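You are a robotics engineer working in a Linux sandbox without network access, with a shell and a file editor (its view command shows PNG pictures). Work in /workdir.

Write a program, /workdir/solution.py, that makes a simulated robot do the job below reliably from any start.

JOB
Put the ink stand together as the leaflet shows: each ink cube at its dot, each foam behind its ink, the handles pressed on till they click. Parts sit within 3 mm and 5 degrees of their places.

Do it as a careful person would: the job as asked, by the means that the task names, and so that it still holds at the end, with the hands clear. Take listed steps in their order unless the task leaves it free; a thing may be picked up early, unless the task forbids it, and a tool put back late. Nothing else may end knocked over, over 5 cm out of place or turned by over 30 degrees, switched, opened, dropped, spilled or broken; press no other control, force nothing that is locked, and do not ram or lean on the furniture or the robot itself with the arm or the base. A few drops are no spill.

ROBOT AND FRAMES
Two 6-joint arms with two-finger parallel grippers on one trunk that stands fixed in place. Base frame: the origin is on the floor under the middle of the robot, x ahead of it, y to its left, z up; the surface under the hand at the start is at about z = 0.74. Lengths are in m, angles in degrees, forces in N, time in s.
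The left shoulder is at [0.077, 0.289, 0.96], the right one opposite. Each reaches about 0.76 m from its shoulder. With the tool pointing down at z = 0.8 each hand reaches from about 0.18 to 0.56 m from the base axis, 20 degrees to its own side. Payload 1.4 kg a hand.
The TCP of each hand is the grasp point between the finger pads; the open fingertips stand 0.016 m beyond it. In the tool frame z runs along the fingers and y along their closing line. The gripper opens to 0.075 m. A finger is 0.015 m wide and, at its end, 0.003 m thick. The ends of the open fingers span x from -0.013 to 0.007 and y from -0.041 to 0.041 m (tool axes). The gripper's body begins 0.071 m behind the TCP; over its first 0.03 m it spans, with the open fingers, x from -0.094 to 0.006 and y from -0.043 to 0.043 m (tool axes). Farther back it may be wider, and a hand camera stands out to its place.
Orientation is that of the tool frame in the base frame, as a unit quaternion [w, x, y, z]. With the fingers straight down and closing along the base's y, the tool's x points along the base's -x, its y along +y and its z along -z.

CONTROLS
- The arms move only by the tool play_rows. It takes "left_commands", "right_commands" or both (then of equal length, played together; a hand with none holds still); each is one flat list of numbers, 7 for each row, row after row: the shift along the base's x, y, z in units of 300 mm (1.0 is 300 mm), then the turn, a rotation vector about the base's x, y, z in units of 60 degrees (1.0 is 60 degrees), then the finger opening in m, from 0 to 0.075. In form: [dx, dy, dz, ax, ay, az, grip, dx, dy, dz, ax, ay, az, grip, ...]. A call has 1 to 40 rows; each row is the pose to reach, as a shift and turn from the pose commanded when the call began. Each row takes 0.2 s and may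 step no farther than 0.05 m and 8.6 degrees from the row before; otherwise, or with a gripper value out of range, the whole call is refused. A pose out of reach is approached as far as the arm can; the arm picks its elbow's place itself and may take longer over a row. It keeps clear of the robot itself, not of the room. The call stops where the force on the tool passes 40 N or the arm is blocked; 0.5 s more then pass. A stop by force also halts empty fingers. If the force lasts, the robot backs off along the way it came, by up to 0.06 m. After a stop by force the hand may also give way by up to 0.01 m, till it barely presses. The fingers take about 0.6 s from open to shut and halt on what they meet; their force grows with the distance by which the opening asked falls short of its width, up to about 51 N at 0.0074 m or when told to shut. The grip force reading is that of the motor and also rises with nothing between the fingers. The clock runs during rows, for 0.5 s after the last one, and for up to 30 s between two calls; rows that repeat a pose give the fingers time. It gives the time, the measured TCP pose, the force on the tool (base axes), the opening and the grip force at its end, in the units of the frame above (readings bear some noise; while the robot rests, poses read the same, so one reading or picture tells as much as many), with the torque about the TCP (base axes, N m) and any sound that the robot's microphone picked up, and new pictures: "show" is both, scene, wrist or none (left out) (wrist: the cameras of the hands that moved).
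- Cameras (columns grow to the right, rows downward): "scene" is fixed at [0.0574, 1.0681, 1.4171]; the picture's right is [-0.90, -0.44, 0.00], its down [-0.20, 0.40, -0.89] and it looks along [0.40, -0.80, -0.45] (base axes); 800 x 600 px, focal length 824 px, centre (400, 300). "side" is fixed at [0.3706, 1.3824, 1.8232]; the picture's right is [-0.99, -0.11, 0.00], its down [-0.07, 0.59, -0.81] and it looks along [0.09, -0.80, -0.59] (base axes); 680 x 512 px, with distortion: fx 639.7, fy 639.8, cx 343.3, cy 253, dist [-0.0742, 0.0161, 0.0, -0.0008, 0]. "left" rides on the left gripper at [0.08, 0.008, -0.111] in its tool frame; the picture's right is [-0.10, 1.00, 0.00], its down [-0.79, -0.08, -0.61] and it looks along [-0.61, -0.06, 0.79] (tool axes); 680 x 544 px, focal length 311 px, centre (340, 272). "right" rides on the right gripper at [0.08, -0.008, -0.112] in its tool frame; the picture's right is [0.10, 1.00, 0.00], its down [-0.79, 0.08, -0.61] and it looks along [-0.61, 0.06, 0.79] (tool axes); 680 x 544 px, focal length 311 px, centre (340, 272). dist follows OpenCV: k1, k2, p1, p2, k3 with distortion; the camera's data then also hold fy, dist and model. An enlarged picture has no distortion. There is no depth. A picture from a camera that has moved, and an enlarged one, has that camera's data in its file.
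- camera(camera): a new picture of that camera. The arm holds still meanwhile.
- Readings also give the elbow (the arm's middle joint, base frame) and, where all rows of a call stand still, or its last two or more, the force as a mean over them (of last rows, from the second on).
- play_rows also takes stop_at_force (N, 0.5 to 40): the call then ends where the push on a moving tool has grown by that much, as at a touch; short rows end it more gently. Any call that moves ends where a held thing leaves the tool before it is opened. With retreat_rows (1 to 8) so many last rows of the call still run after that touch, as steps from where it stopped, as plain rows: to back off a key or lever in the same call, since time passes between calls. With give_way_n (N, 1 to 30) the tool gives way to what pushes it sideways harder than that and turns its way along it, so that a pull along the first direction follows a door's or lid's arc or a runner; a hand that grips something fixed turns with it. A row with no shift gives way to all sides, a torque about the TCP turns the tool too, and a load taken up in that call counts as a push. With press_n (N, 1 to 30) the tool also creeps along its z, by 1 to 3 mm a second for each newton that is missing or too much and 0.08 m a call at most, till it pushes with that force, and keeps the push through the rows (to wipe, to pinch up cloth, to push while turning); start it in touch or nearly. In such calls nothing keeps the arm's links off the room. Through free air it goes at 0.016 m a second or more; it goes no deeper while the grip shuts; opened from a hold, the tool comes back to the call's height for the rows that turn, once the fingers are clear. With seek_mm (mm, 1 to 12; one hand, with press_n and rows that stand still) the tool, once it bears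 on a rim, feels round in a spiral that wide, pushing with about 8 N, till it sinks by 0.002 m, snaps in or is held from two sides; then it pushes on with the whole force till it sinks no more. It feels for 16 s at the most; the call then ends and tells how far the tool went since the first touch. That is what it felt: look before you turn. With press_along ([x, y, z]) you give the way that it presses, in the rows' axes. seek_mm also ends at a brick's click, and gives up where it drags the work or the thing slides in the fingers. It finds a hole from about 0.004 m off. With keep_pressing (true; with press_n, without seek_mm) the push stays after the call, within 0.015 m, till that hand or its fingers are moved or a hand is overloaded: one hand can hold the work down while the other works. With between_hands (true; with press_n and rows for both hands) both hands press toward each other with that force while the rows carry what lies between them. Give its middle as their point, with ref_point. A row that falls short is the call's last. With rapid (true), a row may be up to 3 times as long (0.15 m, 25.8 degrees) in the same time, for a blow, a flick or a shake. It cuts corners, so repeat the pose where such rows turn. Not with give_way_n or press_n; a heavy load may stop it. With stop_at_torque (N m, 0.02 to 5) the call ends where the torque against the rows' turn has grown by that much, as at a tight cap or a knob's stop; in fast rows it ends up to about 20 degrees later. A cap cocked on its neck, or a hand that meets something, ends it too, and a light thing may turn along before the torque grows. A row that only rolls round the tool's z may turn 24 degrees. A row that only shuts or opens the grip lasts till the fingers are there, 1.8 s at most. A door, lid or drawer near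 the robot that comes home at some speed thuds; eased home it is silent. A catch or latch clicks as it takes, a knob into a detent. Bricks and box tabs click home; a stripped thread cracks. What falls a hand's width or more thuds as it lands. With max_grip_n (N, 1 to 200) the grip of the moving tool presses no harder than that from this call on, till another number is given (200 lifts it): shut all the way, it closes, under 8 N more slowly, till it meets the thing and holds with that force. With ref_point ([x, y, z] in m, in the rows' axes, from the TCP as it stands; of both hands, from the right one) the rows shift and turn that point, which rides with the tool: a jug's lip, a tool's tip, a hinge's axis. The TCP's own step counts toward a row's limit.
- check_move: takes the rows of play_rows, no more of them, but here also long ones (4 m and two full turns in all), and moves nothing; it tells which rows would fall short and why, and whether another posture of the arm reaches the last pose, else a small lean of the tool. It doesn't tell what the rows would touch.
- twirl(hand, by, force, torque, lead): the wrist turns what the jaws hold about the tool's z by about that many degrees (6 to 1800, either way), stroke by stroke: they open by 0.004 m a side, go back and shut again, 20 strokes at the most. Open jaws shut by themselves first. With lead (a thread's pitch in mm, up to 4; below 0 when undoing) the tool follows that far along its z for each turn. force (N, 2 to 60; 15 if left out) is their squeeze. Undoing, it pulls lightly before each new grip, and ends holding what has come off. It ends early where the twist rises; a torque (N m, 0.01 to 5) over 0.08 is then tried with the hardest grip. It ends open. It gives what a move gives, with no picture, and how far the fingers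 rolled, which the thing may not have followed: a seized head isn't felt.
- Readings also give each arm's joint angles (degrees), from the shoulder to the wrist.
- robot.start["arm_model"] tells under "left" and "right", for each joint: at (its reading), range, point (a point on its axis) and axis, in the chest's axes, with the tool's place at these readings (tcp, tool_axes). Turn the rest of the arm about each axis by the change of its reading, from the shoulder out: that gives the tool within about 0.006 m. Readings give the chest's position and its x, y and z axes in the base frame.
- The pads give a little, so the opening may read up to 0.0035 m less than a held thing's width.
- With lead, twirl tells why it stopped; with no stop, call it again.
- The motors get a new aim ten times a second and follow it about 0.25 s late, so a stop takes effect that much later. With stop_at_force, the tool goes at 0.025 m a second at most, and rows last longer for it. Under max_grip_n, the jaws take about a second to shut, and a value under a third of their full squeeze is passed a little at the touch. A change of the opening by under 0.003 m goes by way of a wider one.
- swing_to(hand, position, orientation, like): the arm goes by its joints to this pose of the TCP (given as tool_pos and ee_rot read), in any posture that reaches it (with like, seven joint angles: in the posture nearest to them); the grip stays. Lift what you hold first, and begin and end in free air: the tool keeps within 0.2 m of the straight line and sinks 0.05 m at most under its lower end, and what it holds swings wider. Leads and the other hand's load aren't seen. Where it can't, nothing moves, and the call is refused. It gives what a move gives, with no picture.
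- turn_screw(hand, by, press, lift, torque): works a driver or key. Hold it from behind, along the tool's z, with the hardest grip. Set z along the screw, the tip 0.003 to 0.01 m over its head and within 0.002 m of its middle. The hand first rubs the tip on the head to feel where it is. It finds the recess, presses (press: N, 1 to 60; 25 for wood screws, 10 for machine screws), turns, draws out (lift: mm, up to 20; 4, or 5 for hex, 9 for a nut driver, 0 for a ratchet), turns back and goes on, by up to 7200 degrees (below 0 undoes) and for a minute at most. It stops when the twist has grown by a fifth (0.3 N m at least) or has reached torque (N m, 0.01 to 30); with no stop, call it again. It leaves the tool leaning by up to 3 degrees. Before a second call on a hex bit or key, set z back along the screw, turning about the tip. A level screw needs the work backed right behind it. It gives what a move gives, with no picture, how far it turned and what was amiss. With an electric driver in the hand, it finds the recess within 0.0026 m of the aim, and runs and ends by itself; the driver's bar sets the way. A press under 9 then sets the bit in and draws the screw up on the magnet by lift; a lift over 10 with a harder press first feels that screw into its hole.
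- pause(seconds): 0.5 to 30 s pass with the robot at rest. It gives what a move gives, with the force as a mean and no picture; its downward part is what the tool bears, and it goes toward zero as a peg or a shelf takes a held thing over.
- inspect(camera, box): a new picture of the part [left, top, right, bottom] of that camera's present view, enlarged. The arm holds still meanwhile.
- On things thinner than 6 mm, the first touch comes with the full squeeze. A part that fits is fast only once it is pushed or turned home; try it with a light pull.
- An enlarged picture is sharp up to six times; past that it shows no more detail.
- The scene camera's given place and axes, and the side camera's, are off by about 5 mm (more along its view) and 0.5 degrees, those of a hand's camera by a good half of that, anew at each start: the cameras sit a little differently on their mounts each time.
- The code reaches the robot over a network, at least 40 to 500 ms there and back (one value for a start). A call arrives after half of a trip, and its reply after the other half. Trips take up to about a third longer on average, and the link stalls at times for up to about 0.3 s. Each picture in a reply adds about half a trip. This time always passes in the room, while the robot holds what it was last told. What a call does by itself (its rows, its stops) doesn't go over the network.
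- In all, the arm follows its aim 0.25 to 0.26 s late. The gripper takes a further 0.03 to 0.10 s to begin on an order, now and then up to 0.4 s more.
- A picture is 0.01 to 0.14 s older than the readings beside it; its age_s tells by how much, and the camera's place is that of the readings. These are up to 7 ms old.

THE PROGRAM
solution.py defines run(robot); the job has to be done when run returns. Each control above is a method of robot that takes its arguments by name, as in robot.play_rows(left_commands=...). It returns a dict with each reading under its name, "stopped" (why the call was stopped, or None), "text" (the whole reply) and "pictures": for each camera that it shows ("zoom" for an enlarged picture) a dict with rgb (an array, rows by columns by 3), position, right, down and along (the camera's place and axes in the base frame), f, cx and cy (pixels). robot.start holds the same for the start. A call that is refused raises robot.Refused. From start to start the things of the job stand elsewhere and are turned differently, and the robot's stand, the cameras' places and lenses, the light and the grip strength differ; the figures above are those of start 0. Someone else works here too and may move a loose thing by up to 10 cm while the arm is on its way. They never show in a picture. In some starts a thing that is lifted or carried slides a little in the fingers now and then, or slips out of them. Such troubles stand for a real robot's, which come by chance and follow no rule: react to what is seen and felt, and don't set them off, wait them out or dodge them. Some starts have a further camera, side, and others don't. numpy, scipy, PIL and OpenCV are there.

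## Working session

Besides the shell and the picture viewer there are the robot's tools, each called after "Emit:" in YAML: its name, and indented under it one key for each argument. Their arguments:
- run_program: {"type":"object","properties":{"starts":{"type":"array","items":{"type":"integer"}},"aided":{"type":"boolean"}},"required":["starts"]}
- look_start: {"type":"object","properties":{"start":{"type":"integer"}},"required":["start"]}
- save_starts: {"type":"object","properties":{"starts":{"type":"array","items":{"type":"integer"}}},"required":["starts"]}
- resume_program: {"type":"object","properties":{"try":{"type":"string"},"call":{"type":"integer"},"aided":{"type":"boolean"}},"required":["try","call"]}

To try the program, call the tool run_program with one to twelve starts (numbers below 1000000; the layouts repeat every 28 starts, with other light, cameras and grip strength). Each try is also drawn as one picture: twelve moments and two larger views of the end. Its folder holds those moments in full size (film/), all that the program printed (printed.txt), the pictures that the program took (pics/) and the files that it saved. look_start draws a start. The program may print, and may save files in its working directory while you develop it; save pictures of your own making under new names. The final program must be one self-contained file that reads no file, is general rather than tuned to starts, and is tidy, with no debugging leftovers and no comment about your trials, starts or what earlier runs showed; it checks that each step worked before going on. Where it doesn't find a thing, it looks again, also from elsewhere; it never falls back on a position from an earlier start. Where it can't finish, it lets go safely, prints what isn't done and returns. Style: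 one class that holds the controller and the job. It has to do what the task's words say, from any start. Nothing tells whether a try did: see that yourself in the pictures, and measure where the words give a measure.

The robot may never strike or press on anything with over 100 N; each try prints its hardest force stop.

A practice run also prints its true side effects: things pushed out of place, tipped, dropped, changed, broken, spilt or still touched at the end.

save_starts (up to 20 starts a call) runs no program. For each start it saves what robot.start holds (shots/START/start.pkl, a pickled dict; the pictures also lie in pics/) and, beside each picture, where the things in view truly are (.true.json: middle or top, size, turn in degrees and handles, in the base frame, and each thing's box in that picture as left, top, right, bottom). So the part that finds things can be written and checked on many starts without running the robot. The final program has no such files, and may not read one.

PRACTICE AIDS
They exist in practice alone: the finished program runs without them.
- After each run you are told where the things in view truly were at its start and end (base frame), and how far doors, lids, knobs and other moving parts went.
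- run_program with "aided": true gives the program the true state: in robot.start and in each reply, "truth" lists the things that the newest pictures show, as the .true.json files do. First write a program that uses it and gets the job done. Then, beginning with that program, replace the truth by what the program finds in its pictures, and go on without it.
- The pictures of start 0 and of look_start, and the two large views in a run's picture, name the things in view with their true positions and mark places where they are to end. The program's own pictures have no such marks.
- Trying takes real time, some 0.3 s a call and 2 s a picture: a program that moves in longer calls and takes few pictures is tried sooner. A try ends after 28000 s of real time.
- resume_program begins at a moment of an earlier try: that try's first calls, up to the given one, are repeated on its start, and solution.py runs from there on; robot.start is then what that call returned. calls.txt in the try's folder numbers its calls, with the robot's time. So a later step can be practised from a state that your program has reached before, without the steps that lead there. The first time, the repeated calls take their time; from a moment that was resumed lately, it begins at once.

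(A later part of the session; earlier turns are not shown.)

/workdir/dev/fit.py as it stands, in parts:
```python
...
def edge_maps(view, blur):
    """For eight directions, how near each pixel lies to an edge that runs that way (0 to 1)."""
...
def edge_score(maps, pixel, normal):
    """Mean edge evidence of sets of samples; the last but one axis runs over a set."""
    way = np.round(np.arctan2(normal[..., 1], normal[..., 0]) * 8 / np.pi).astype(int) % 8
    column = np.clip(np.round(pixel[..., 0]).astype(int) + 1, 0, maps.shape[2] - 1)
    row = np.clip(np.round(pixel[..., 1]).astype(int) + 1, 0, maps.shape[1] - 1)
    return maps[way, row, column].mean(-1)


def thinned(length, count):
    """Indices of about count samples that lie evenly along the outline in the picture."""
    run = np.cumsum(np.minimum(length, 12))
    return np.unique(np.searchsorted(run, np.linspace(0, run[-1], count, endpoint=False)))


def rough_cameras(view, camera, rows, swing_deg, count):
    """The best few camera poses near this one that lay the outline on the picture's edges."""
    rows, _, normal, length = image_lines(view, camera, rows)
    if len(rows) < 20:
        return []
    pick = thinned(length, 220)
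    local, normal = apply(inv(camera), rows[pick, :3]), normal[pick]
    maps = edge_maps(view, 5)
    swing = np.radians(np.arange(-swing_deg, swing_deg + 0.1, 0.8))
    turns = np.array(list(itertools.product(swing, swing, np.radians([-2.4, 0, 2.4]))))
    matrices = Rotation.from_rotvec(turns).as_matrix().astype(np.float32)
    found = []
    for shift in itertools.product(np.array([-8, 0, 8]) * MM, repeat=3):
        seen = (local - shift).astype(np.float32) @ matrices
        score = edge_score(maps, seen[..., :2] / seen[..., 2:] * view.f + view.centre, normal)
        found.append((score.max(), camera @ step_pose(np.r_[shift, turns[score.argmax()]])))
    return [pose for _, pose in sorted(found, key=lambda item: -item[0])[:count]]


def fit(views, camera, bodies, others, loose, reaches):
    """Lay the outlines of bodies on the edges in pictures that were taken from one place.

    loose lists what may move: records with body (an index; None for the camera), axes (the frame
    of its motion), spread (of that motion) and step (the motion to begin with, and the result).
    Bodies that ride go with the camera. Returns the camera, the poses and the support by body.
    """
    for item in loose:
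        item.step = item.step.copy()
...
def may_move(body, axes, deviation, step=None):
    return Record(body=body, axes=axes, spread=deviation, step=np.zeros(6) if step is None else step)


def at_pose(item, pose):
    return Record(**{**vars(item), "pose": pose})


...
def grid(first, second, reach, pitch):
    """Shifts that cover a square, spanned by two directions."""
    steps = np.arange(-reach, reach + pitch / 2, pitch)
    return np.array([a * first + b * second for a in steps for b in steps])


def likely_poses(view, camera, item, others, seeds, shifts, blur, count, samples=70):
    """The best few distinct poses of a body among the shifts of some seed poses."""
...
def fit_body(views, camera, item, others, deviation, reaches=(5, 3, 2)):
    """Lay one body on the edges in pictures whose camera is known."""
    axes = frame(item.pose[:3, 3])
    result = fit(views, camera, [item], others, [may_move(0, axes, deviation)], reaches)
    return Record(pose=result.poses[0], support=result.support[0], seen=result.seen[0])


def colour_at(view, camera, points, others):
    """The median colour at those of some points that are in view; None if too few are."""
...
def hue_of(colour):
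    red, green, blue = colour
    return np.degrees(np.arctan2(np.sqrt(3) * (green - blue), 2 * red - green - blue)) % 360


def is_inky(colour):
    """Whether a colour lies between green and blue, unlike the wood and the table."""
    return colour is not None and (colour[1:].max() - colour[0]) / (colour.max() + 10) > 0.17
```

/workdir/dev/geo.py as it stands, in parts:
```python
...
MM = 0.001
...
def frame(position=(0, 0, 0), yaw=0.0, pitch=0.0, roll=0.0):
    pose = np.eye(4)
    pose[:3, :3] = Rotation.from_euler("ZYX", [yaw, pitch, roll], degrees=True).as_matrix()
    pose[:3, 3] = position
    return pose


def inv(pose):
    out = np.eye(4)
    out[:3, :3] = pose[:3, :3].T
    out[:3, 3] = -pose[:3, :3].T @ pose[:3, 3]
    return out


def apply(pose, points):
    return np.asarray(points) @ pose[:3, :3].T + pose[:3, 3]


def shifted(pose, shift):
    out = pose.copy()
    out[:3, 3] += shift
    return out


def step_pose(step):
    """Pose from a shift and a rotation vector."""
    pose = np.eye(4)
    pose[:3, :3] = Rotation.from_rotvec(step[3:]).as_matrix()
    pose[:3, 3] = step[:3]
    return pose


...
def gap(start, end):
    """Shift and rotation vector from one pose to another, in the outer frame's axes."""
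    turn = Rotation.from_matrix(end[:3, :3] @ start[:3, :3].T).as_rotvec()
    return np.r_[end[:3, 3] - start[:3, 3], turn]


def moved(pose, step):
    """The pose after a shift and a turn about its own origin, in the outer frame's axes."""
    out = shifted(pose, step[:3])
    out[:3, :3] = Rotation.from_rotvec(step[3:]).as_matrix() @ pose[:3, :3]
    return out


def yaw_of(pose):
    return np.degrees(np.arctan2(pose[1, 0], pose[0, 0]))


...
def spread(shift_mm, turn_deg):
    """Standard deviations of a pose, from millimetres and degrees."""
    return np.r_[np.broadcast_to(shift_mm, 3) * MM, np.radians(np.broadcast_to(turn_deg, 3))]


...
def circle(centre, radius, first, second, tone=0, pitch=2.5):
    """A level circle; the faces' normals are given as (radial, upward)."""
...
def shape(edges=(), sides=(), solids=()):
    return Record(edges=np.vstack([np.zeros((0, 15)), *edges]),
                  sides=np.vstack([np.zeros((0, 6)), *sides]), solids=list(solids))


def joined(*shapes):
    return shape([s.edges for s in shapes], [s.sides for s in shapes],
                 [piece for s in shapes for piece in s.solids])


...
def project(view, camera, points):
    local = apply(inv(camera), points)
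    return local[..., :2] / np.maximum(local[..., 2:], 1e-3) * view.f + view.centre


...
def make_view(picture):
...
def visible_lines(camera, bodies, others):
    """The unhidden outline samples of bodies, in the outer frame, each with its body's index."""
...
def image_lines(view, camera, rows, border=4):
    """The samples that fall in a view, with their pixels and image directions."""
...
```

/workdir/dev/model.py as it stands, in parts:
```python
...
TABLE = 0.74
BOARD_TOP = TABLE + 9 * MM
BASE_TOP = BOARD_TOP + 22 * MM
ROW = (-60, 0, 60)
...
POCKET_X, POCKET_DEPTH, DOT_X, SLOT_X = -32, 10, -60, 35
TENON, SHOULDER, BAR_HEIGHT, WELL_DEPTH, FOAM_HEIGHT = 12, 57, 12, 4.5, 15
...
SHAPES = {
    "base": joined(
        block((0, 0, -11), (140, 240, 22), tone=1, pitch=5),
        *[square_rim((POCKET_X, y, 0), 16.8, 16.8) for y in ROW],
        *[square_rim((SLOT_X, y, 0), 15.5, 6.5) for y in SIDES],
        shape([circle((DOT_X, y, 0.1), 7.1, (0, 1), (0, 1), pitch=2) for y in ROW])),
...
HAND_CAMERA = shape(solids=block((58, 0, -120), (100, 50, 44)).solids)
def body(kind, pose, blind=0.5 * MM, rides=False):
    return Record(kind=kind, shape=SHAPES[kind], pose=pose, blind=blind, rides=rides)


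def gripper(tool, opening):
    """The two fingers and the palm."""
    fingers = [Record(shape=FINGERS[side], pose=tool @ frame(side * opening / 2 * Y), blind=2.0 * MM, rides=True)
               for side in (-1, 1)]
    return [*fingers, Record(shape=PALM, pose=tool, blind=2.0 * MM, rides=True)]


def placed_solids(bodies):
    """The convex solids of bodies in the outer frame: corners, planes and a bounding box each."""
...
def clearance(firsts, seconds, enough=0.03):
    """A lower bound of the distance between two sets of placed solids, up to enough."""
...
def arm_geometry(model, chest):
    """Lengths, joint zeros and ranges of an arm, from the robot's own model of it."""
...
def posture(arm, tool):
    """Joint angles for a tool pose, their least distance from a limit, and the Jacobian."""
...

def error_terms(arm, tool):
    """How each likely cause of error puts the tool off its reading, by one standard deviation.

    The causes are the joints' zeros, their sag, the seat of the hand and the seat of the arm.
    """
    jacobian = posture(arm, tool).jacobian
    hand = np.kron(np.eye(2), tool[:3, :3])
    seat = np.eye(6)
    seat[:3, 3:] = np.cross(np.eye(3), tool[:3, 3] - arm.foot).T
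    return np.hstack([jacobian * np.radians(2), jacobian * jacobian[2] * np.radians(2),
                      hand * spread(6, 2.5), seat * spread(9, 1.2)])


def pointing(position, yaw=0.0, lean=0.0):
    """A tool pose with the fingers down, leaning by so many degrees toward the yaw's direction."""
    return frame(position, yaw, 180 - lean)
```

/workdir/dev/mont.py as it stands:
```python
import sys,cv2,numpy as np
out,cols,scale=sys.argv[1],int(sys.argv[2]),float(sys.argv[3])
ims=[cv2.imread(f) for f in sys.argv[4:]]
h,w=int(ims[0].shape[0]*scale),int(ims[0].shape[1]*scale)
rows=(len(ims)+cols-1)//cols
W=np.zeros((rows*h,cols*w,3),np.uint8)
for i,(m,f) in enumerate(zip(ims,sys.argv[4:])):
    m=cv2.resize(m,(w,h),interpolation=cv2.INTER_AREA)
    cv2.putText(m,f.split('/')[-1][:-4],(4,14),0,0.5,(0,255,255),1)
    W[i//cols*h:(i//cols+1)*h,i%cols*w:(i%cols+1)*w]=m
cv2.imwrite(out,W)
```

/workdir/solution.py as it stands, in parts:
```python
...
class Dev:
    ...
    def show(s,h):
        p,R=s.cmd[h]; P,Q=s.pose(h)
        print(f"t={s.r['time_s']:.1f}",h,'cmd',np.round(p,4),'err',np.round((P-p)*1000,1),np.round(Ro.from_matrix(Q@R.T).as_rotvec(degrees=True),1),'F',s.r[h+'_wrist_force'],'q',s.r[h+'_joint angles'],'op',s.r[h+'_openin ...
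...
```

```bash
cd /workdir/dev; python3 - <<'EOF'
s=open('fit.py').read()
a=s.index('def rough_cameras'); b=s.index('def fit(')
s=s[:a]+'''def rough_cameras(view, camera, rows, swing_deg, shift_mm, count):
    """The best few camera poses near this one that lay the outline on the picture's edges."""
    rows, _, normal, length = image_lines(view, camera, rows)
    if len(rows) < 20:
        return []
    pick = thinned(length, 220)
    local, normal = apply(inv(camera), rows[pick, :3]), normal[pick]
    maps = edge_maps(view, 5)
    swing = np.radians(np.arange(-swing_deg, swing_deg + 0.1, 0.8))
    turns = np.array(list(itertools.product(swing, swing, np.radians([-3, 0, 3]))))
    matrices = Rotation.from_rotvec(turns).as_matrix().astype(np.float32)
    found = []
    for shift in itertools.product(np.array(shift_mm) * MM, repeat=3):
        seen = (local - shift).astype(np.float32) @ matrices
        score = edge_score(maps, seen[..., :2] / seen[..., 2:] * view.f + view.centre, normal)
        found.append((score.max(), camera @ step_pose(np.r_[shift, turns[score.argmax()]])))
    return [pose for _, pose in sorted(found, key=lambda item: -item[0])[:count]]


'''+s[b:]
open('fit.py','w').write(s)
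s=open('model.py').read()
s=s.replace("seat * spread(9, 1.2)","seat * spread((15, 15, 6), 1.2)")
s=s.replace('''def error_terms(''','''def tool_at(arm, joints):
    turn, rise, bend, nod, tilt, roll = (joints - arm.zero) * arm.sign
    return (frame(arm.foot, -turn) @ frame(arm.offset * X, 0, rise) @ frame(arm.upper * Z, 0, bend)
            @ frame(arm.fore * Z, 0, nod) @ frame(arm.link * Z, 0, 0, -tilt) @ frame(yaw=-roll) @ frame(-arm.wrist))


def within_reach(arm, tool, margin=8.0):
    """The pose, leaning as much farther outward as the arm needs to reach it with a margin."""
    outward = np.r_[0, 0, 0, -posture(arm, tool).side]
    options = [moved(tool, outward * np.radians(lean)) for lean in range(0, 50, 2)]
    return max(options, key=lambda pose: min(posture(arm, pose).margin, margin))


def eased(between, pace):
    """Poses between(0 < part <= 1) that start and end gently, at most pace m apart."""
    marks = [between(part) for part in np.linspace(0, 1, 9)]
    steps = np.array([gap(a, b) for a, b in zip(marks, marks[1:])])
    longest = max(np.linalg.norm(steps[:, :3], axis=1).max(), 0.27 * np.linalg.norm(steps[:, 3:], axis=1).max())
    count = int(np.ceil(1.5 * 8 * longest / pace + 1e-6))
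    parts = np.arange(1, count + 1) / count
    return [between(part) for part in parts ** 2 * (3 - 2 * parts)]


def straight(start, end, pace=0.03):
    step = gap(start, end)
    return eased(lambda part: moved(start, part * step), pace)


def swung(arm, start, end, pace=0.034):
    first, last = posture(arm, start).joints, posture(arm, end).joints
    return eased(lambda part: tool_at(arm, first + part * (last - first)), pace)[:-1] + [end]


def distance(first, second):
    """How far apart two poses are, counting a turn as the way of a point 0.15 m off."""
    step = gap(first, second)
    return np.linalg.norm(np.r_[step[:3], 0.15 * step[3:]])


def error_terms(''')
open('model.py','w').write(s)
EOF
cat > job.py <<'EOF'
from model import *


# ---------------------------------------------------------------- the job

OPEN = 0.075
ROW_UNITS = np.r_[[0.3] * 3, [np.radians(60)] * 3]
PAD = np.array([-1, 0, 10]) * MM
LOOSE = spread((0.6, 0.6, 0.15), (0.15, 0.15, 0.8))
IN_HAND = spread((1.0, 0.4, 1.0), (0.7, 2.0, 0.7))
MODEL_NOISE = spread(0.8, 0.15)

# width: between the fingers; depth: how far down the fingers reach; room: free play at each side
# when they open; squeeze: the grip force; sink: how deep the part goes into its seat;
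# turns: the yaws at which the part looks the same.
PARTS = {
    "cube": Record(width=32, height=22, depth=13.5, room=8, squeeze=25, sink=POCKET_DEPTH, turns=range(0, 360, 90)),
    "upright": Record(width=12, height=69, depth=30, room=10, squeeze=40, sink=TENON, turns=(0, 180)),
    "bar": Record(width=54, height=12, depth=12, room=10, squeeze=40, sink=TENON, turns=(0, 180)),
    "foam": Record(width=32, height=15, depth=9.5, room=8, squeeze=6, sink=WELL_DEPTH, turns=range(0, 360, 15)),
    "handle": Record(width=20, height=63, depth=25, room=9, squeeze=40, sink=0, turns=range(0, 360, 15)),
}
COUNTS = {"cube": 3, "foam": 3, "handle": 3, "upright": 2, "bar": 1}
COLOUR_SPOTS = {"cube": (12, 22), "foam": (11, 15), "handle": (4, 63), "upright": (3, 69), "bar": (24, 12)}


class Trouble(Exception):
    """A step has not worked out."""


def ring(centre, radius):
    angle = np.arange(16) * np.pi / 8
    return (np.array(centre) + radius * np.c_[np.cos(angle), np.sin(angle), 0 * angle]) * MM


class InkStandJob:
    """Drives the two arms and puts the ink stand together."""

    def __init__(self, robot):
        self.robot = robot
        self.state = dict(robot.start)
        self.arms = [self.make_arm(hand) for hand in ("right", "left")]
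        self.base = self.board = None
        self.fixtures, self.parts, self.dots = [], [], []

    # ------------------------------------------------------------ the arms

    def make_arm(self, hand):
        arm = arm_geometry(self.state["arm_model"][hand], np.array(self.state["chest position"]))
        arm.hand, arm.held, arm.sightings, arm.sag = hand, None, [], np.zeros(6)
        arm.aim, arm.grip = self.reading(arm), min(self.opening(arm), OPEN)
        arm.mount = inv(arm.aim) @ make_view(self.state["pictures"][hand]).told
        arm.causes, arm.doubt = np.zeros(24), np.eye(24)
        return arm

    def call(self, control, **arguments):
        reply = getattr(self.robot, control)(**arguments)
        self.state.update(reply)
        return reply

    def reading(self, arm):
        pose = frame(self.state[f"{arm.hand}_tool_pos"])
        pose[:3, :3] = Rotation.from_quat(np.roll(self.state[f"{arm.hand}_ee_rot"], -1)).as_matrix()
        return pose

    def opening(self, arm):
        return self.state[f"{arm.hand}_opening"]

    def error_at(self, arm, read):
        """How far the tool truly lies from where it is read, as learnt from the pictures so far."""
        error = error_terms(arm, read) @ arm.causes
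        if arm.sightings:
            last = arm.sightings[-1]
            error += (last.error - last.terms @ arm.causes) * np.exp(-(distance(read, last.read) / 0.1) ** 2)
        return error

    def doubt_at(self, arm, read):
        terms = error_terms(arm, read)
        return np.sqrt(np.diag(terms @ arm.doubt @ terms.T) + MODEL_NOISE ** 2)

    def learn(self, arm, read, tool, covariance):
        arm.sightings = [s for s in arm.sightings if distance(s.read, read) > 0.02]
        arm.sightings.append(Record(read=read, error=gap(read, tool), terms=error_terms(arm, read),
                                    weight=1 / (np.diag(covariance) + MODEL_NOISE ** 2)))
        arm.doubt = np.linalg.inv(np.eye(24) + sum(s.terms.T * s.weight @ s.terms for s in arm.sightings))
        arm.causes = arm.doubt @ sum(s.terms.T @ (s.weight * s.error) for s in arm.sightings)

    def true_for(self, arm, read):
        return moved(read, self.error_at(arm, read))

    def read_for(self, arm, tool, rounds=3):
        read = tool
        for _ in range(rounds):
            read = moved(tool, -self.error_at(arm, read))
        return read

    def tool(self, arm):
        return self.true_for(arm, self.reading(arm))

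    def play(self, arm, aims, **options):
        """Send the arm through these commanded poses."""
        for first in range(0, len(aims), 40):
            chunk = aims[first:first + 40]
            rows = [np.r_[gap(arm.aim, aim) / ROW_UNITS, arm.grip] for aim in chunk]
            reply = self.call("play_rows", **{f"{arm.hand}_commands": np.ravel(rows).tolist()}, **options)
            arm.aim = chunk[-1]
            if reply["stopped"] or "out of reach" in reply["text"]:
                arm.aim = self.reading(arm)
                raise Trouble(f"the {arm.hand} arm was stopped: {reply['stopped'] or 'out of reach'}")
        return reply

    def set_grip(self, arm, opening, **options):
        arm.grip = float(np.clip(opening, 0, OPEN))
        return self.play(arm, [arm.aim], **options)

    def move(self, arm, tool, pace=0.02):
        """Go straight to a pose that is near."""
        aim = moved(self.read_for(arm, tool), arm.sag)
        return self.play(arm, straight(arm.aim, aim, pace) + [aim])

    def settle(self, arm, tool, tolerance=0.5 * MM):
        """Work the soft joints to a pose in free air, by their readings."""
        goal = self.read_for(arm, tool)
        for _ in range(8):
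            if distance(self.reading(arm), goal) < tolerance:
                break
            aim = moved(arm.aim, gap(self.reading(arm), goal))
            self.play(arm, straight(arm.aim, aim, 0.01) + [aim])

    def hand_solids(self, arm, tool, opening, grasp=None, part=None):
        pieces = [*gripper(tool, opening), Record(shape=HAND_CAMERA, pose=tool)]
        return placed_solids(pieces + ([at_pose(part, tool @ grasp)] if part else []))

    def obstacles(self, *left_out):
        held = [arm.held for arm in self.arms]
        return placed_solids([item for item in self.fixtures + self.parts
                              if all(item is not other for other in (*left_out, *held))])

    def travel(self, arm, goal):
        """Go to a pose by the lowest way that clears everything."""
        obstacles, part = self.obstacles(), arm.held
        opening = max(arm.grip, self.opening(arm))

        def room(read):
            solids = self.hand_solids(arm, self.true_for(arm, read), opening, part and part.grasp, part)
            return clearance(solids, obstacles)

        start, end = arm.aim, moved(self.read_for(arm, goal), arm.sag)
        if posture(arm, end).margin < 0:
            raise Trouble(f"the {arm.hand} arm can't reach its goal")
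        wanted = min(14 * MM, room(start) - 2 * MM, room(end) - 2 * MM)
        for height in min(start[2, 3], end[2, 3]) + np.arange(0, 0.24, 0.02):
            up, over = (within_reach(arm, shifted(pose, (height - pose[2, 3]) * Z)) if height > pose[2, 3] else pose
                        for pose in (start, end))
            across = swung(arm, up, over)
            if all(room(pose) > wanted for pose in across):
                break
        self.play(arm, straight(start, up) + across + straight(over, end, 0.02) + [end])
        arm.sag = (arm.sag + gap(self.reading(arm), arm.aim)) / 2

    def park(self, arm):
        self.travel(arm, self.true_for(arm, pointing((0.27, 1.1 * arm.foot[1], 0.95))))

    def make_way_for(self, arm):
        for other in self.arms:
            if other is not arm and np.hypot(*(other.aim[:2, 3] - (0.27, 1.1 * other.foot[1]))) > 0.03:
                self.park(other)

    # ------------------------------------------------------------ seeing

    def pictures(self, arm, spots=()):
        """The hand camera's picture, and an enlarged one of each spot (a point and a radius)."""
        views = [make_view(self.call("camera", camera=arm.hand)["pictures"][arm.hand])]
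        camera, size = self.tool(arm) @ arm.mount, np.array(views[0].rgb.shape[1::-1])
        for point, radius in spots:
            half = size * np.clip(radius * views[0].f / np.linalg.norm(point - camera[:3, 3]) / size[1], 0.1, 0.3)
            centre = np.clip(project(views[0], camera, point), half, size - half)
            box = [int(round(value)) for value in (*(centre - half), *(centre + half))]
            views.append(make_view(self.call("inspect", camera=arm.hand, box=box)["pictures"]["zoom"]))
        return views

    def calibrate(self, arm):
        """Find how the camera sits on the hand, from where the open fingers show."""
        views = self.pictures(arm, [(self.tool(arm)[:3, 3], 42 * MM)])
        fingers = [Record(**{**vars(finger), "rides": False}) for finger in gripper(np.eye(4), self.opening(arm))[:2]]
        starts = [np.r_[shift, 0, 0, 0] * MM for shift in [(0, 0, 0), *(3 * np.eye(3)), *(-3 * np.eye(3))]]
        best = max((fit(views, arm.mount, fingers, [], [may_move(None, arm.mount, spread(5, 0.1), start)], (8, 5, 3, 2))
                    for start in starts), key=lambda result: result.support.min())
        if best.support.min() > 0.55:
            arm.mount = best.camera
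        return best.support.min() > 0.55

    def find_camera(self, arm, view, things, hand):
        """Where the hand truly is, as a step from where it is thought to be; None if unclear."""
        tool, doubt = self.tool(arm), self.doubt_at(arm, self.reading(arm))
        camera, axes = tool @ arm.mount, frame(tool[:3, 3])

        def refined(guess, reaches):
            loose = may_move(None, axes, doubt, gap(tool, guess @ inv(arm.mount)))
            result = fit([view], camera, things, hand, [loose], reaches)
            return np.sum(result.support * result.seen) / max(result.seen.sum(), 40), loose.step

        found = [refined(camera, (6, 4, 3, 2))]
        if found[0][0] < 0.7:
            swing = np.clip(3 * np.degrees(doubt[3:].max()), 2.4, 9.6)
            shifts = (-24, -12, 0, 12, 24) if doubt[:3].max() > 8 * MM else (-5, 0, 5)
            guesses = rough_cameras(view, camera, visible_lines(camera, things, hand), swing, shifts, 4)
            found += [refined(guess, (8, 5, 3, 2)) for guess in guesses]
        support, step = max(found, key=lambda entry: entry[0])
        return step if support > 0.5 else None

    def look(self, arm, spots=()):
        """Take a picture, and bring the places of the hand and of all in view up to date."""
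        views = self.pictures(arm, spots)
        read, tool, part = self.reading(arm), self.tool(arm), arm.held
        resting = [item for item in self.fixtures + self.parts if all(item is not a.held for a in self.arms)]

        def hand_at(pose):
            if part:
                part.pose = pose @ part.grasp
            return gripper(pose, self.opening(arm))

        step = self.find_camera(arm, views[0], resting, hand_at(tool) + [part] * bool(part))
        if step is None:
            raise Trouble(f"the {arm.hand} camera doesn't show the stand")
        sight = Record(views=views, camera=moved(tool, step) @ arm.mount, hand=hand_at(moved(tool, step)))
        things = resting + [part] * bool(part)
        self.follow_parts(sight, things, arm)
        hand = hand_at(tool)
        loose = [may_move(None, frame(tool[:3, 3]), self.doubt_at(arm, read), step)]
        for index, item in enumerate(things):
            if item is part:
                loose.append(may_move(index, shifted(tool, tool[:3, :3] @ PAD), item.doubt))
            elif item.doubt is not None:
                loose.append(may_move(index, frame(item.pose[:3, 3]), item.doubt))
        result = fit(views, tool @ arm.mount, things, hand, loose, (3, 2, 2))
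        tool = result.camera @ inv(arm.mount)
        self.learn(arm, read, tool, result.covariance[:6, :6])
        for item, pose, seen, support in zip(things, result.poses, result.seen, result.support):
            item.shown = seen > 8 and support > 0.5
            item.seen, item.support = seen, support
            if item.shown and item.doubt is not None:
                item.pose, item.lost = pose, False
        sight.camera, sight.hand = result.camera, gripper(tool, self.opening(arm))
        if part:
            part.pose = part.pose if part.shown else tool @ part.grasp
            part.grasp = inv(tool) @ part.pose
        return sight

    def blockers(self, sight, *left_out):
        return sight.hand + [item for item in self.fixtures + self.parts
                             if not item.lost and all(item is not other for other in left_out)]

    def follow_parts(self, sight, things, arm):
        """Search the picture for the parts that aren't where they were thought to be."""
        check = fit(sight.views[:1], sight.camera, things, sight.hand, [may_move(None, sight.camera, spread(0.01, 0.01))], (2,))
        for item, seen, support in zip(things, check.seen, check.support):
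            if item.kind not in PARTS or seen < 12 or support > 0.6:
                continue
            others, tool = self.blockers(sight, item), sight.camera @ inv(arm.mount)
            if item is arm.held:
                pivot = shifted(tool, tool[:3, :3] @ PAD)
                seeds = [pivot @ frame(pitch=pitch) @ inv(pivot) @ item.pose for pitch in range(-24, 25, 4)]
                shifts, deviation = grid(tool[:3, 0], tool[:3, 2], 12 * MM, 1.0 * MM), spread(1.5, 3)
            else:
                seeds = [item.pose @ frame(yaw=yaw) for yaw in (-8, 0, 8)]
                shifts, deviation = grid(X, Y, 12 * MM, 1.0 * MM), spread((3, 3, 0.5), (0.5, 0.5, 5))
            guesses = likely_poses(sight.views[0], sight.camera, item, others, seeds, shifts, 3, 3)
            fits = [fit_body(sight.views, sight.camera, at_pose(item, pose), others, deviation)
                    for pose in [item.pose, *guesses]]
            best = max(fits, key=lambda result: result.support * (result.seen > 8))
            if best.support > max(0.55, support + 0.1):
                item.pose = best.pose
                if item is arm.held:
                    item.grasp = inv(tool) @ item.pose
            elif support < 0.35 and seen > 20:
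                item.lost = True

    def height_under(self, point):
        for item, half in ((self.base, (70, 120)), (self.board, (155, 360))):
            if np.all(np.abs(apply(inv(item.pose), point) / MM - (73 * (item is self.board), 0, 0))[:2] < half):
                return BASE_TOP if item is self.base else BOARD_TOP
        return TABLE

    def colour_of(self, sight, item):
        radius, height = COLOUR_SPOTS[item.kind]
        points = apply(item.pose, ring((0, 0, height + 2), radius) - 2 * MM * Z)
        return colour_at(sight.views[0], sight.camera, points, self.blockers(sight, item))

    def spot(self, sight, kind, count):
        """Parts of a kind that stand in the picture and aren't known yet, the surest first."""
        lift = {"upright": 2 * MM, "bar": 10 * MM}.get(kind, 0)
        yaws = {"cube": range(0, 90, 15), "upright": range(0, 180, 10), "bar": range(0, 180, 5)}.get(kind, [0])
        view, model, others = sight.views[0], body(kind, np.eye(4)), self.blockers(sight)
        cells = apply(self.board.pose, grid(X, Y, 0.4, 0.05) + (0.073, 0, 0))
        pixels = project(view, sight.camera, cells)
        near = np.linalg.norm(cells - sight.camera[:3, 3], axis=1) < 0.45
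        cells = cells[near & np.all((pixels > -20) & (pixels < np.array(view.rgb.shape[1::-1]) + 20), 1)]
        seeds = [frame((x, y, self.height_under((x, y, 0)) + lift), yaw_of(self.board.pose) + yaw)
                 for x, y, _ in cells if 0.25 < x < 0.72 for yaw in yaws]
        found = []
        for pose in likely_poses(view, sight.camera, model, sight.hand, seeds, grid(X, Y, 26 * MM, 2 * MM), 3, 4 * count + 6):
            pose[2, 3] = self.height_under(pose[:3, 3]) + lift
            result = fit_body(sight.views, sight.camera, at_pose(model, pose), others, spread((5, 5, 0.3), (0.2, 0.2, 8)))
            item = at_pose(model, result.pose)
            item.colour, item.support, item.seen = self.colour_of(sight, item), result.support, result.seen
            if result.support > 0.55 and result.seen > 12 and is_inky(item.colour) == (kind in ("cube", "foam")):
                found.append(item)
        kept = []
        for item in sorted(found, key=lambda entry: -entry.support):
            known = [other for other in self.parts if not other.lost] + kept
            if clearance(placed_solids([item]), placed_solids(known)) > -3 * MM:
                kept.append(item)
        return kept[:count]

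    def add(self, item, doubt):
        item.doubt, item.lost, item.shown, item.placed = doubt, False, False, False
        (self.parts if item.kind in PARTS else self.fixtures).append(item)
        return item

    def find_stand(self, view, camera):
        kit = Record(shape=joined(SHAPES["base"], SHAPES["board"]), blind=0, rides=False)
        seeds = [frame((x, y, BASE_TOP), yaw) for x in (0.42, 0.58) for y in (-0.24, -0.08, 0.08, 0.24)
                 for yaw in range(-36, 37, 4)]
        fits = [fit_body([view], camera, at_pose(kit, pose), [], spread((20, 20, 5), (0.7, 0.7, 4)), (8, 5, 3, 2))
                for pose in likely_poses(view, camera, kit, [], seeds, grid(X, Y, 0.08, 0.006), 5, 4, 160)]
        best = max(fits, key=lambda result: result.support, default=None)
        return frame((*best.pose[:2, 3], BASE_TOP), yaw_of(best.pose)) if best and best.support > 0.6 else None

    def view_pose(self, arm, point, reach=0.28, lean=20.0, yaw=0.0):
        """A tool pose whose camera sees a point from so far off, clear of the fingers."""
        tool = pointing((0, 0, 0), yaw, lean)
        sight_line = tool[:3, :3] @ np.array([-np.sin(np.radians(16)), 0, np.cos(np.radians(16))])
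        tool = shifted(tool, point - reach * sight_line - tool[:3, :3] @ arm.mount[:3, 3])
        return self.true_for(arm, within_reach(arm, self.read_for(arm, tool)))

    def survey(self):
        view = make_view(self.state["pictures"]["scene"])
        pose = self.find_stand(view, view.told)
        if pose is None:
            raise Trouble("the base wasn't found")
        self.board = self.add(body("board", pose, -2 * MM), None)
        self.base = self.add(body("base", pose.copy()), spread((0.5, 0.5, 0.01), (0.01, 0.01, 0.2)))
        self.add(body("stops", pose.copy(), 0), None)
        for arm in self.arms:
            self.make_way_for(arm)
            side = np.sign(arm.foot[1])
            self.travel(arm, self.view_pose(arm, apply(pose, (0.05, side * 0.19, 0))))
            self.calibrate(arm)
            sight = self.look(arm)
            for kind, count in COUNTS.items():
                missing = count - sum(part.kind == kind for part in self.parts)
                for item in self.spot(sight, kind, missing) if missing else []:
                    self.add(item, LOOSE)
                    if kind == "upright":
                        self.add(body("holder", item.pose.copy()), LOOSE)
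            self.dots = [colour_at(sight.views[0], sight.camera, apply(self.base.pose, ring((DOT_X, y, 0), 3)), sight.hand)
                         for y in ROW]
EOF
cat > probe.py <<'EOF'
import pickle, time, os
_log=open('log.txt','w')
def log(*a):
    print(*a,file=_log,flush=True)
def f6(v):
    v=np.asarray(v);return '['+' '.join(f'{x*1000:.1f}' for x in v[:3])+' | '+' '.join(f'{x:.1f}' for x in np.degrees(v[3:]))+']'
def fp(p):
    e=Rotation.from_matrix(p[:3,:3]).as_euler('ZYX',degrees=True)
    return '('+' '.join(f'{x*1000:.1f}' for x in p[:3,3])+' | '+' '.join(f'{x:.1f}' for x in e)+')'
def overlay(view,camera,bodies,others):
    im=view.rgb[...,::-1].copy();im=(255*(im/255.)**.7).astype(np.uint8)
    rows,px,n,l=image_lines(view,camera,visible_lines(camera,bodies,others))
    for p in px: cv2.circle(im,tuple(np.round(p*16).astype(int)),10,(0,255,255),-1,cv2.LINE_AA,4)
    return im
class Probe(InkStandJob):
    n=0;calls=0;moves=[];truth={}
    def call(s,control,**kw):
        r=super().call(control,**kw);s.calls+=1
        if r.get('truth'): s.truth=r['truth']
        for line in r['text'].split('\n'):
            if line and not line.startswith(('time_s','left_','right_','chest','pic','Pic','truth')) and control not in('camera','inspect'): log('   TEXT',s.calls,line[:300])
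        return r
    def play(s,arm,aims,**kw):
        try: return super().play(arm,aims,**kw)
        finally:
            rd=s.reading(arm);qa=posture(arm,arm.aim).joints;q=np.delete(s.state[arm.hand+'_joint angles'],2)
            s.moves.append((arm.hand,[posture(arm,a).joints for a in aims],q,posture(arm,rd).joints,arm.held is not None))
            log(f"  play#{s.calls} t={s.state['time_s']:.1f} {arm.hand[0]} n={len(aims)} read",' '.join(f'{x*1000:.1f}' for x in rd[:3,3]),'lag',f6(gap(arm.aim,rd)),'dq',' '.join(f'{x:.2f}' for x in posture(arm,rd).joints-qa),'op',round(s.opening(arm)*1000,1),'F',s.state[arm.hand+'_wrist_force'],kw or '')
    def calibrate(s,arm):
        m=arm.mount;r=super().calibrate(arm);log('calib',arm.hand,r,f6(gap(m,arm.mount)));return r
    def look(s,arm,spots=()):
        before=s.tool(arm);t=time.process_time();old={id(i):(i.grasp if i is arm.held else i.pose).copy() for i in s.fixtures+s.parts};s.n+=1
        try: sight=super().look(arm,spots)
        except Trouble as e: log('LOOK FAILED',s.n,e);raise
        log(f'look{s.n} #{s.calls} {arm.hand[0]} cpu={time.process_time()-t:.1f} surprise',f6(gap(before,s.tool(arm))),' '.join(f'{i.kind[:3]}{i.support:.2f}/{i.seen:.0f}'+('!LOST' if i.lost else '') for i in s.fixtures+s.parts if getattr(i,'seen',0)>8))
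        for i in s.fixtures+s.parts:
            g=gap(old[id(i)],i.grasp if i is arm.held else i.pose)
            if i is arm.held or np.abs(g[:3]).max()>1e-3: log('    ','held' if i is arm.held else 'moved',i.kind,f6(g),fp(i.pose))
        for k,v in enumerate(sight.views):
            cv2.imwrite(f'L{s.n:03d}_{k}.jpg',overlay(v,sight.camera,s.fixtures+s.parts,sight.hand))
        return sight
    def spot(s,sight,kind,count):
        t=time.process_time();r=super().spot(sight,kind,count)
        log(f'spot {kind} cpu={time.process_time()-t:.1f}',*[f'\n      {fp(i.pose)} {i.support:.2f}/{i.seen:.0f} {None if i.colour is None else (i.colour.round(),round(hue_of(i.colour)))}' for i in r]);return r
    def dump(s):
        pickle.dump(s.moves,open('moves.pkl','wb'))
EOF
cat > x1.py <<'EOF'
def run(robot):
    j=Probe(robot)
    j.survey()
    log([None if d is None else (d.round(),round(hue_of(d))) for d in j.dots], fp(j.base.pose))
    print({k:sum(p.kind==k for p in j.parts) for k in COUNTS})
    j.look(j.arms[1]); j.dump()
EOF
cat > build.sh <<'EOF'
#!/bin/bash
cd /workdir/dev
python3 - "$@" <<'PY'
import sys,re
out=''
for f in ['geo.py','fit.py','model.py','job.py']+sys.argv[1:]:
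    s=open(f).read()
    s=re.sub(r'^from (geo|fit|model|job) import \*\n+','',s)
    out+=('\n\n' if out else '')+s
open('../solution.py','w').write(out)
PY
python3 -m py_compile ../solution.py
EOF
chmod +x build.sh; ./build.sh probe.py x1.py; python3 - <<'EOF'
import sys; sys.path.insert(0,'/workdir/dev')
from model import *
import pickle
st=pickle.load(open('/workdir/shots/0/start.pkl','rb'))
for h in('left','right'):
    a=arm_geometry(st['arm_model'][h],np.array([0,0,.96]));q=np.array([20,40,70,30,70,-40.]);print(posture(a,tool_at(a,q)).joints)
EOF
```

```text
[ 20.  40.  70.  30.  70. -40.]
[ 20.  40.  70.  30.  70. -40.]
```

Emit:
run_program:
  starts: [0,13]

```text
start 0: the program ran to its end; ended at 46 s after 11 calls; force stops 0; side effects: none; picture: runs/007_start0/film.png
truly, at the start (base frame, m): beech upright middle [0.49, 0.245, 0.785], turned -90.0 degrees; beech upright middle [0.49, 0.325, 0.785], turned -90.0 degrees; well bar middle [0.605, 0.277, 0.765], turned -90.0 degrees; mint green ink cube middle [0.47, -0.198, 0.76], turned -90.0 degrees; mint green blending foam middle [0.535, -0.266, 0.756], turned -90.0 degrees; teal ink cube middle [0.47, -0.266, 0.76], turned -90.0 degrees; teal blending foam middle [0.535, -0.13, 0.756], turned -90.0 degrees; blue ink cube middle [0.488, -0.122, 0.76], turned -89.0 degrees; blue blending foam middle [0.535, -0.198, 0.756], turned -90.0 degrees; beech handle middle [0.6, -0.13, 0.78], turned -90.0 degrees; beech handle middle [0.6, -0.198, 0.78], turned -90.0 degrees; beech handle middle [0.603, -0.253, 0.78], turned 138.0 degrees; ink stand base middle [0.492, 0.045, 0.76], turned -90.0 degrees; ink project board middle [0.565, 0.045, 0.751], turned -90.0 degrees
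truly, at the end (base frame, m): beech upright middle [0.49, 0.245, 0.785], turned -90.0 degrees; beech upright middle [0.49, 0.325, 0.785], turned -90.0 degrees; well bar middle [0.605, 0.277, 0.765], turned -90.0 degrees; mint green ink cube middle [0.47, -0.198, 0.76], turned -90.0 degrees; mint green blending foam middle [0.535, -0.266, 0.756], turned -90.0 degrees; teal ink cube middle [0.47, -0.266, 0.76], turned -90.0 degrees; teal blending foam middle [0.535, -0.13, 0.756], turned -90.0 degrees; blue ink cube middle [0.488, -0.122, 0.76], turned -89.0 degrees; blue blending foam middle [0.535, -0.198, 0.756], turned -90.0 degrees; beech handle middle [0.6, -0.13, 0.78], turned -90.0 degrees; beech handle middle [0.6, -0.198, 0.78], turned -90.0 degrees; beech handle middle [0.603, -0.253, 0.78], turned 138.0 degrees; ink stand base middle [0.492, 0.045, 0.76], turned -90.0 degrees; ink project board middle [0.565, 0.045, 0.751], turned -90.0 degrees; ink stand leaflet middle [0.855, 0.17, 0.873], turned -90.0 degrees; teal tea towel middle [0.507, 0.557, 0.749], its own corners [[0.405, 0.679, 0.741], [0.416, 0.435, 0.741], [0.596, 0.432, 0.742], [0.607, 0.677, 0.741]], 53% lying open
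{'cube': 3, 'foam': 3, 'handle': 3, 'upright': 2, 'bar': 1}

start 13: the program ran to its end; ended at 48 s after 11 calls; force stops 0; side effects: none; picture: runs/007_start13/film.png
truly, at the start (base frame, m): beech upright middle [0.49, 0.145, 0.785], turned -90.0 degrees; beech upright middle [0.49, 0.225, 0.785], turned -90.0 degrees; well bar middle [0.605, 0.177, 0.765], turned -90.0 degrees; mint green ink cube middle [0.475, -0.311, 0.76], turned 89.0 degrees; mint green blending foam middle [0.535, -0.366, 0.756], turned -90.0 degrees; teal ink cube middle [0.47, -0.366, 0.76], turned -90.0 degrees; teal blending foam middle [0.546, -0.211, 0.756], turned -116.0 degrees; blue ink cube middle [0.47, -0.23, 0.76], turned -90.0 degrees; blue blending foam middle [0.535, -0.298, 0.756], turned -90.0 degrees; beech handle middle [0.6, -0.23, 0.78], turned -90.0 degrees; beech handle middle [0.6, -0.298, 0.78], turned -90.0 degrees; beech handle middle [0.6, -0.366, 0.78], turned -90.0 degrees; ink stand base middle [0.492, -0.055, 0.76], turned -90.0 degrees; ink project board middle [0.565, -0.055, 0.751], turned -90.0 degrees
truly, at the end (base frame, m): beech upright middle [0.49, 0.145, 0.785], turned -90.0 degrees; beech upright middle [0.49, 0.225, 0.785], turned -90.0 degrees; well bar middle [0.605, 0.177, 0.765], turned -90.0 degrees; mint green ink cube middle [0.475, -0.311, 0.76], turned 89.0 degrees; mint green blending foam middle [0.535, -0.366, 0.756], turned -90.0 degrees; teal ink cube middle [0.47, -0.366, 0.76], turned -90.0 degrees; teal blending foam middle [0.546, -0.211, 0.756], turned -116.0 degrees; blue ink cube middle [0.47, -0.23, 0.76], turned -90.0 degrees; blue blending foam middle [0.535, -0.298, 0.756],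 turned -90.0 degrees; beech handle middle [0.6, -0.23, 0.78], turned -90.0 degrees; beech handle middle [0.6, -0.298, 0.78], turned -90.0 degrees; beech handle middle [0.6, -0.366, 0.78], turned -90.0 degrees; ink stand base middle [0.492, -0.055, 0.76], turned -90.0 degrees; ink project board middle [0.565, -0.055, 0.751], turned -90.0 degrees; teal tea towel middle [0.507, 0.457, 0.749], its own corners [[0.404, 0.579, 0.741], [0.416, 0.335, 0.741], [0.596, 0.333, 0.742], [0.606, 0.578, 0.741]], 53% lying open; ink stand leaflet middle [0.842, 0.01, 0.873], turned -91.0 degrees
{'cube': 3, 'foam': 3, 'handle': 3, 'upright': 2, 'bar': 1}
```

```bash
cd /workdir/runs; cut -c1-260 007_start0/log.txt; grep -v play 007_start13/log.txt | cut -c1-200; cd ..; python3 dev/mont.py pics/m.png 2 1 runs/007_start0/L00[13]_0.jpg
```

```text
   TEXT 1 left joints allow a turn about the tool's z of: [120.0, -130.0]
  play#1 t=5.0 l n=15 read 270.0 332.1 950.1 lag [0.0 2.2 0.1 | 0.3 0.3 0.0] dq -0.24 0.34 -0.28 0.24 0.38 -0.24 op 75.0 F [1.6, -1.1, 1.4] 
   TEXT 2 right joints allow a turn about the tool's z of: [100.0, -140.0]
  play#2 t=8.1 r n=12 read 485.5 -148.8 921.0 lag [-3.0 1.3 0.2 | 0.1 0.1 -0.1] dq 0.24 -0.53 0.78 -0.17 -0.04 0.36 op 75.0 F [-1.3, -0.2, 0.4] 
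calib right True [0.5 -1.2 -0.8 | 0.0 -0.0 -0.0]
look1 #5 r cpu=1.7 surprise [-1.3 -9.8 3.6 | 1.9 -1.8 -2.8] boa1.00/68 bas0.97/168
spot cube cpu=1.2 
      (468.4 -279.0 749.0 | 89.4 -0.0 0.0) 1.00/47 (array([18., 81., 75.], dtype=float32), 175) 
      (469.0 -210.8 748.9 | -0.2 0.0 0.0) 0.88/53 (array([ 82., 130.,  82.], dtype=float32), 119) 
      (487.2 -134.8 749.0 | 0.6 0.0 0.0) 0.76/54 (array([ 29.,  47., 103.], dtype=float32), 226)
spot foam cpu=0.3 
      (533.6 -279.3 749.0 | -0.2 -0.0 -0.0) 0.90/19 (array([62., 96., 59.], dtype=float32), 116) 
      (533.8 -211.2 749.0 | -0.2 0.0 -0.0) 0.86/18 (array([26., 38., 76.], dtype=float32), 227) 
      (534.1 -143.1 749.0 | -0.2 0.0 -0.0) 0.85/18 (array([28., 99., 94.], dtype=float32), 176)
spot handle cpu=0.4 
      (601.5 -266.4 749.0 | -0.2 0.0 -0.0) 0.89/27 (array([95., 74., 43.], dtype=float32), 36) 
      (598.8 -211.3 749.0 | -0.2 0.0 0.0) 0.87/26 (array([105.,  83.,  49.], dtype=float32), 37) 
      (599.2 -143.4 749.0 | -0.2 0.0 -0.0) 0.84/26 (array([127., 100.,  60.], dtype=float32), 37)
spot upright cpu=3.3
spot bar cpu=7.7
   TEXT 6 right joints allow a turn about the tool's z of: [130.0, -120.0]
  play#6 t=27.7 r n=17 read 272.3 -330.3 950.1 lag [0.8 0.5 0.2 | -0.3 -0.2 -0.2] dq 0.26 -0.04 -0.04 -0.14 0.25 0.42 op 75.0 F [1.0, 1.4, 0.4] 
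   TEXT 7 left joints allow a turn about the tool's z of: [130.0, -110.0]
  play#7 t=31.4 l n=15 read 492.6 213.0 923.6 lag [0.5 -0.1 2.4 | -0.1 0.0 -0.3] dq -0.06 0.05 -0.62 0.55 -0.24 -0.28 op 75.0 F [-1.5, 0.7, -0.5] 
calib left True [0.5 -0.2 0.5 | -0.0 -0.0 0.0]
look2 #10 l cpu=2.1 surprise [1.0 -12.0 0.1 | 0.4 0.4 -0.6] boa0.93/71 bas0.98/217 han0.89/24
spot upright cpu=3.2 
      (491.1 312.4 751.0 | -0.1 0.0 0.1) 0.74/69 (array([157., 130.,  84.], dtype=float32), 39) 
      (490.7 232.0 751.0 | -0.0 0.0 0.1) 0.68/62 (array([135., 109.,  68.], dtype=float32), 37)
spot bar cpu=7.7 
      (605.7 263.7 759.0 | -0.3 -0.0 -0.0) 0.88/193 (array([98., 68., 44.], dtype=float32), 27)
[None, (array([ 29., 111., 107.], dtype=float32), 178), None] (491.7 31.9 771.0 | -0.3 0.0 -0.0)
look3 #11 l cpu=0.3 surprise [0.4 -0.6 0.1 | -0.1 -0.1 0.3] boa1.00/65 bas0.98/222 hol0.97/40 hol0.83/65 han0.90/24 upr0.79/59 upr0.73/54 bar0.88/193
   TEXT 1 left joints allow a turn about the tool's z of: [120.0, -130.0]
   TEXT 2 right joints allow a turn about the tool's z of: [110.0, -130.0]
calib right True [-1.1 2.2 2.1 | -0.1 0.0 0.0]
look1 #5 r cpu=1.8 surprise [-13.5 8.6 5.7 | 1.3 -3.7 1.5] boa0.97/74 bas0.95/220
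spot cube cpu=1.3 
      (455.6 -358.2 749.0 | -0.4 0.0 0.0) 0.99/40 (array([ 27., 102.,  96.], dtype=float32), 175) 
      (457.1 -221.9 748.9 | 89.6 0.0 0.0) 0.98/60 (array([ 38.,  60., 130.], dtype=float32), 227) 
      (461.4 -303.2 749.0 | 88.7 -0.0 0.0) 0.97/52 (array([105., 161., 105.], dtype=float32), 120)
spot foam cpu=0.3 
      (520.8 -358.8 749.0 | -0.5 -0.0 -0.0) 0.83/20 (array([ 81., 123.,  78.], dtype=float32), 116) 
      (521.3 -290.7 749.0 | -0.5 0.0 0.0) 0.83/18 (array([34., 47., 95.], dtype=float32), 228) 
      (533.2 -203.7 749.0 | -0.5 0.0 -0.0) 0.82/17 (array([ 37., 125., 119.], dtype=float32), 177)
spot handle cpu=0.3 
      (585.6 -359.3 749.0 | -0.5 0.0 0.0) 0.92/28 (array([120.,  92.,  56.], dtype=float32), 34) 
      (586.4 -291.1 749.0 | -0.5 0.0 0.0) 0.86/25 (array([132., 101.,  61.], dtype=float32), 34) 
      (587.2 -223.2 749.0 | -0.5 0.0 0.0) 0.80/26 (array([156., 124.,  77.], dtype=float32), 36)
spot upright cpu=3.4
spot bar cpu=7.9
   TEXT 6 right joints allow a turn about the tool's z of: [130.0, -120.0]
   TEXT 7 left joints allow a turn about the tool's z of: [140.0, -100.0]
calib left True [-3.3 -1.3 0.9 | 0.1 -0.0 -0.1]
look2 #10 l cpu=1.9 surprise [-8.8 13.7 -3.8 | 0.4 3.0 -0.5] boa0.92/65 bas0.95/202 han0.95/13
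spot upright cpu=3.1 
      (480.5 153.1 751.0 | 0.2 0.0 0.1) 0.85/66 (array([118.,  93.,  57.], dtype=float32), 36) 
      (481.4 233.0 751.0 | -0.4 0.0 0.0) 0.65/63 (array([160., 131.,  83.], dtype=float32), 38)
spot bar cpu=7.6 
      (595.8 183.8 759.0 | -0.6 -0.0 0.0) 0.93/181 (array([100.,  69.,  43.], dtype=float32), 27)
[None, (array([ 30., 118., 113.], dtype=float32), 177), (array([103., 157., 104.], dtype=float32), 121)] (480.6 -47.4 771.0 | -0.6 0.0 -0.0)
look3 #11 l cpu=0.3 surprise [-0.3 -0.2 -0.2 | 0.0 0.0 -0.0] boa1.00/59 bas0.95/205 hol0.86/54 hol0.93/64 han0.95/13 upr0.85/65 upr0.79/54 bar0.93/181
```

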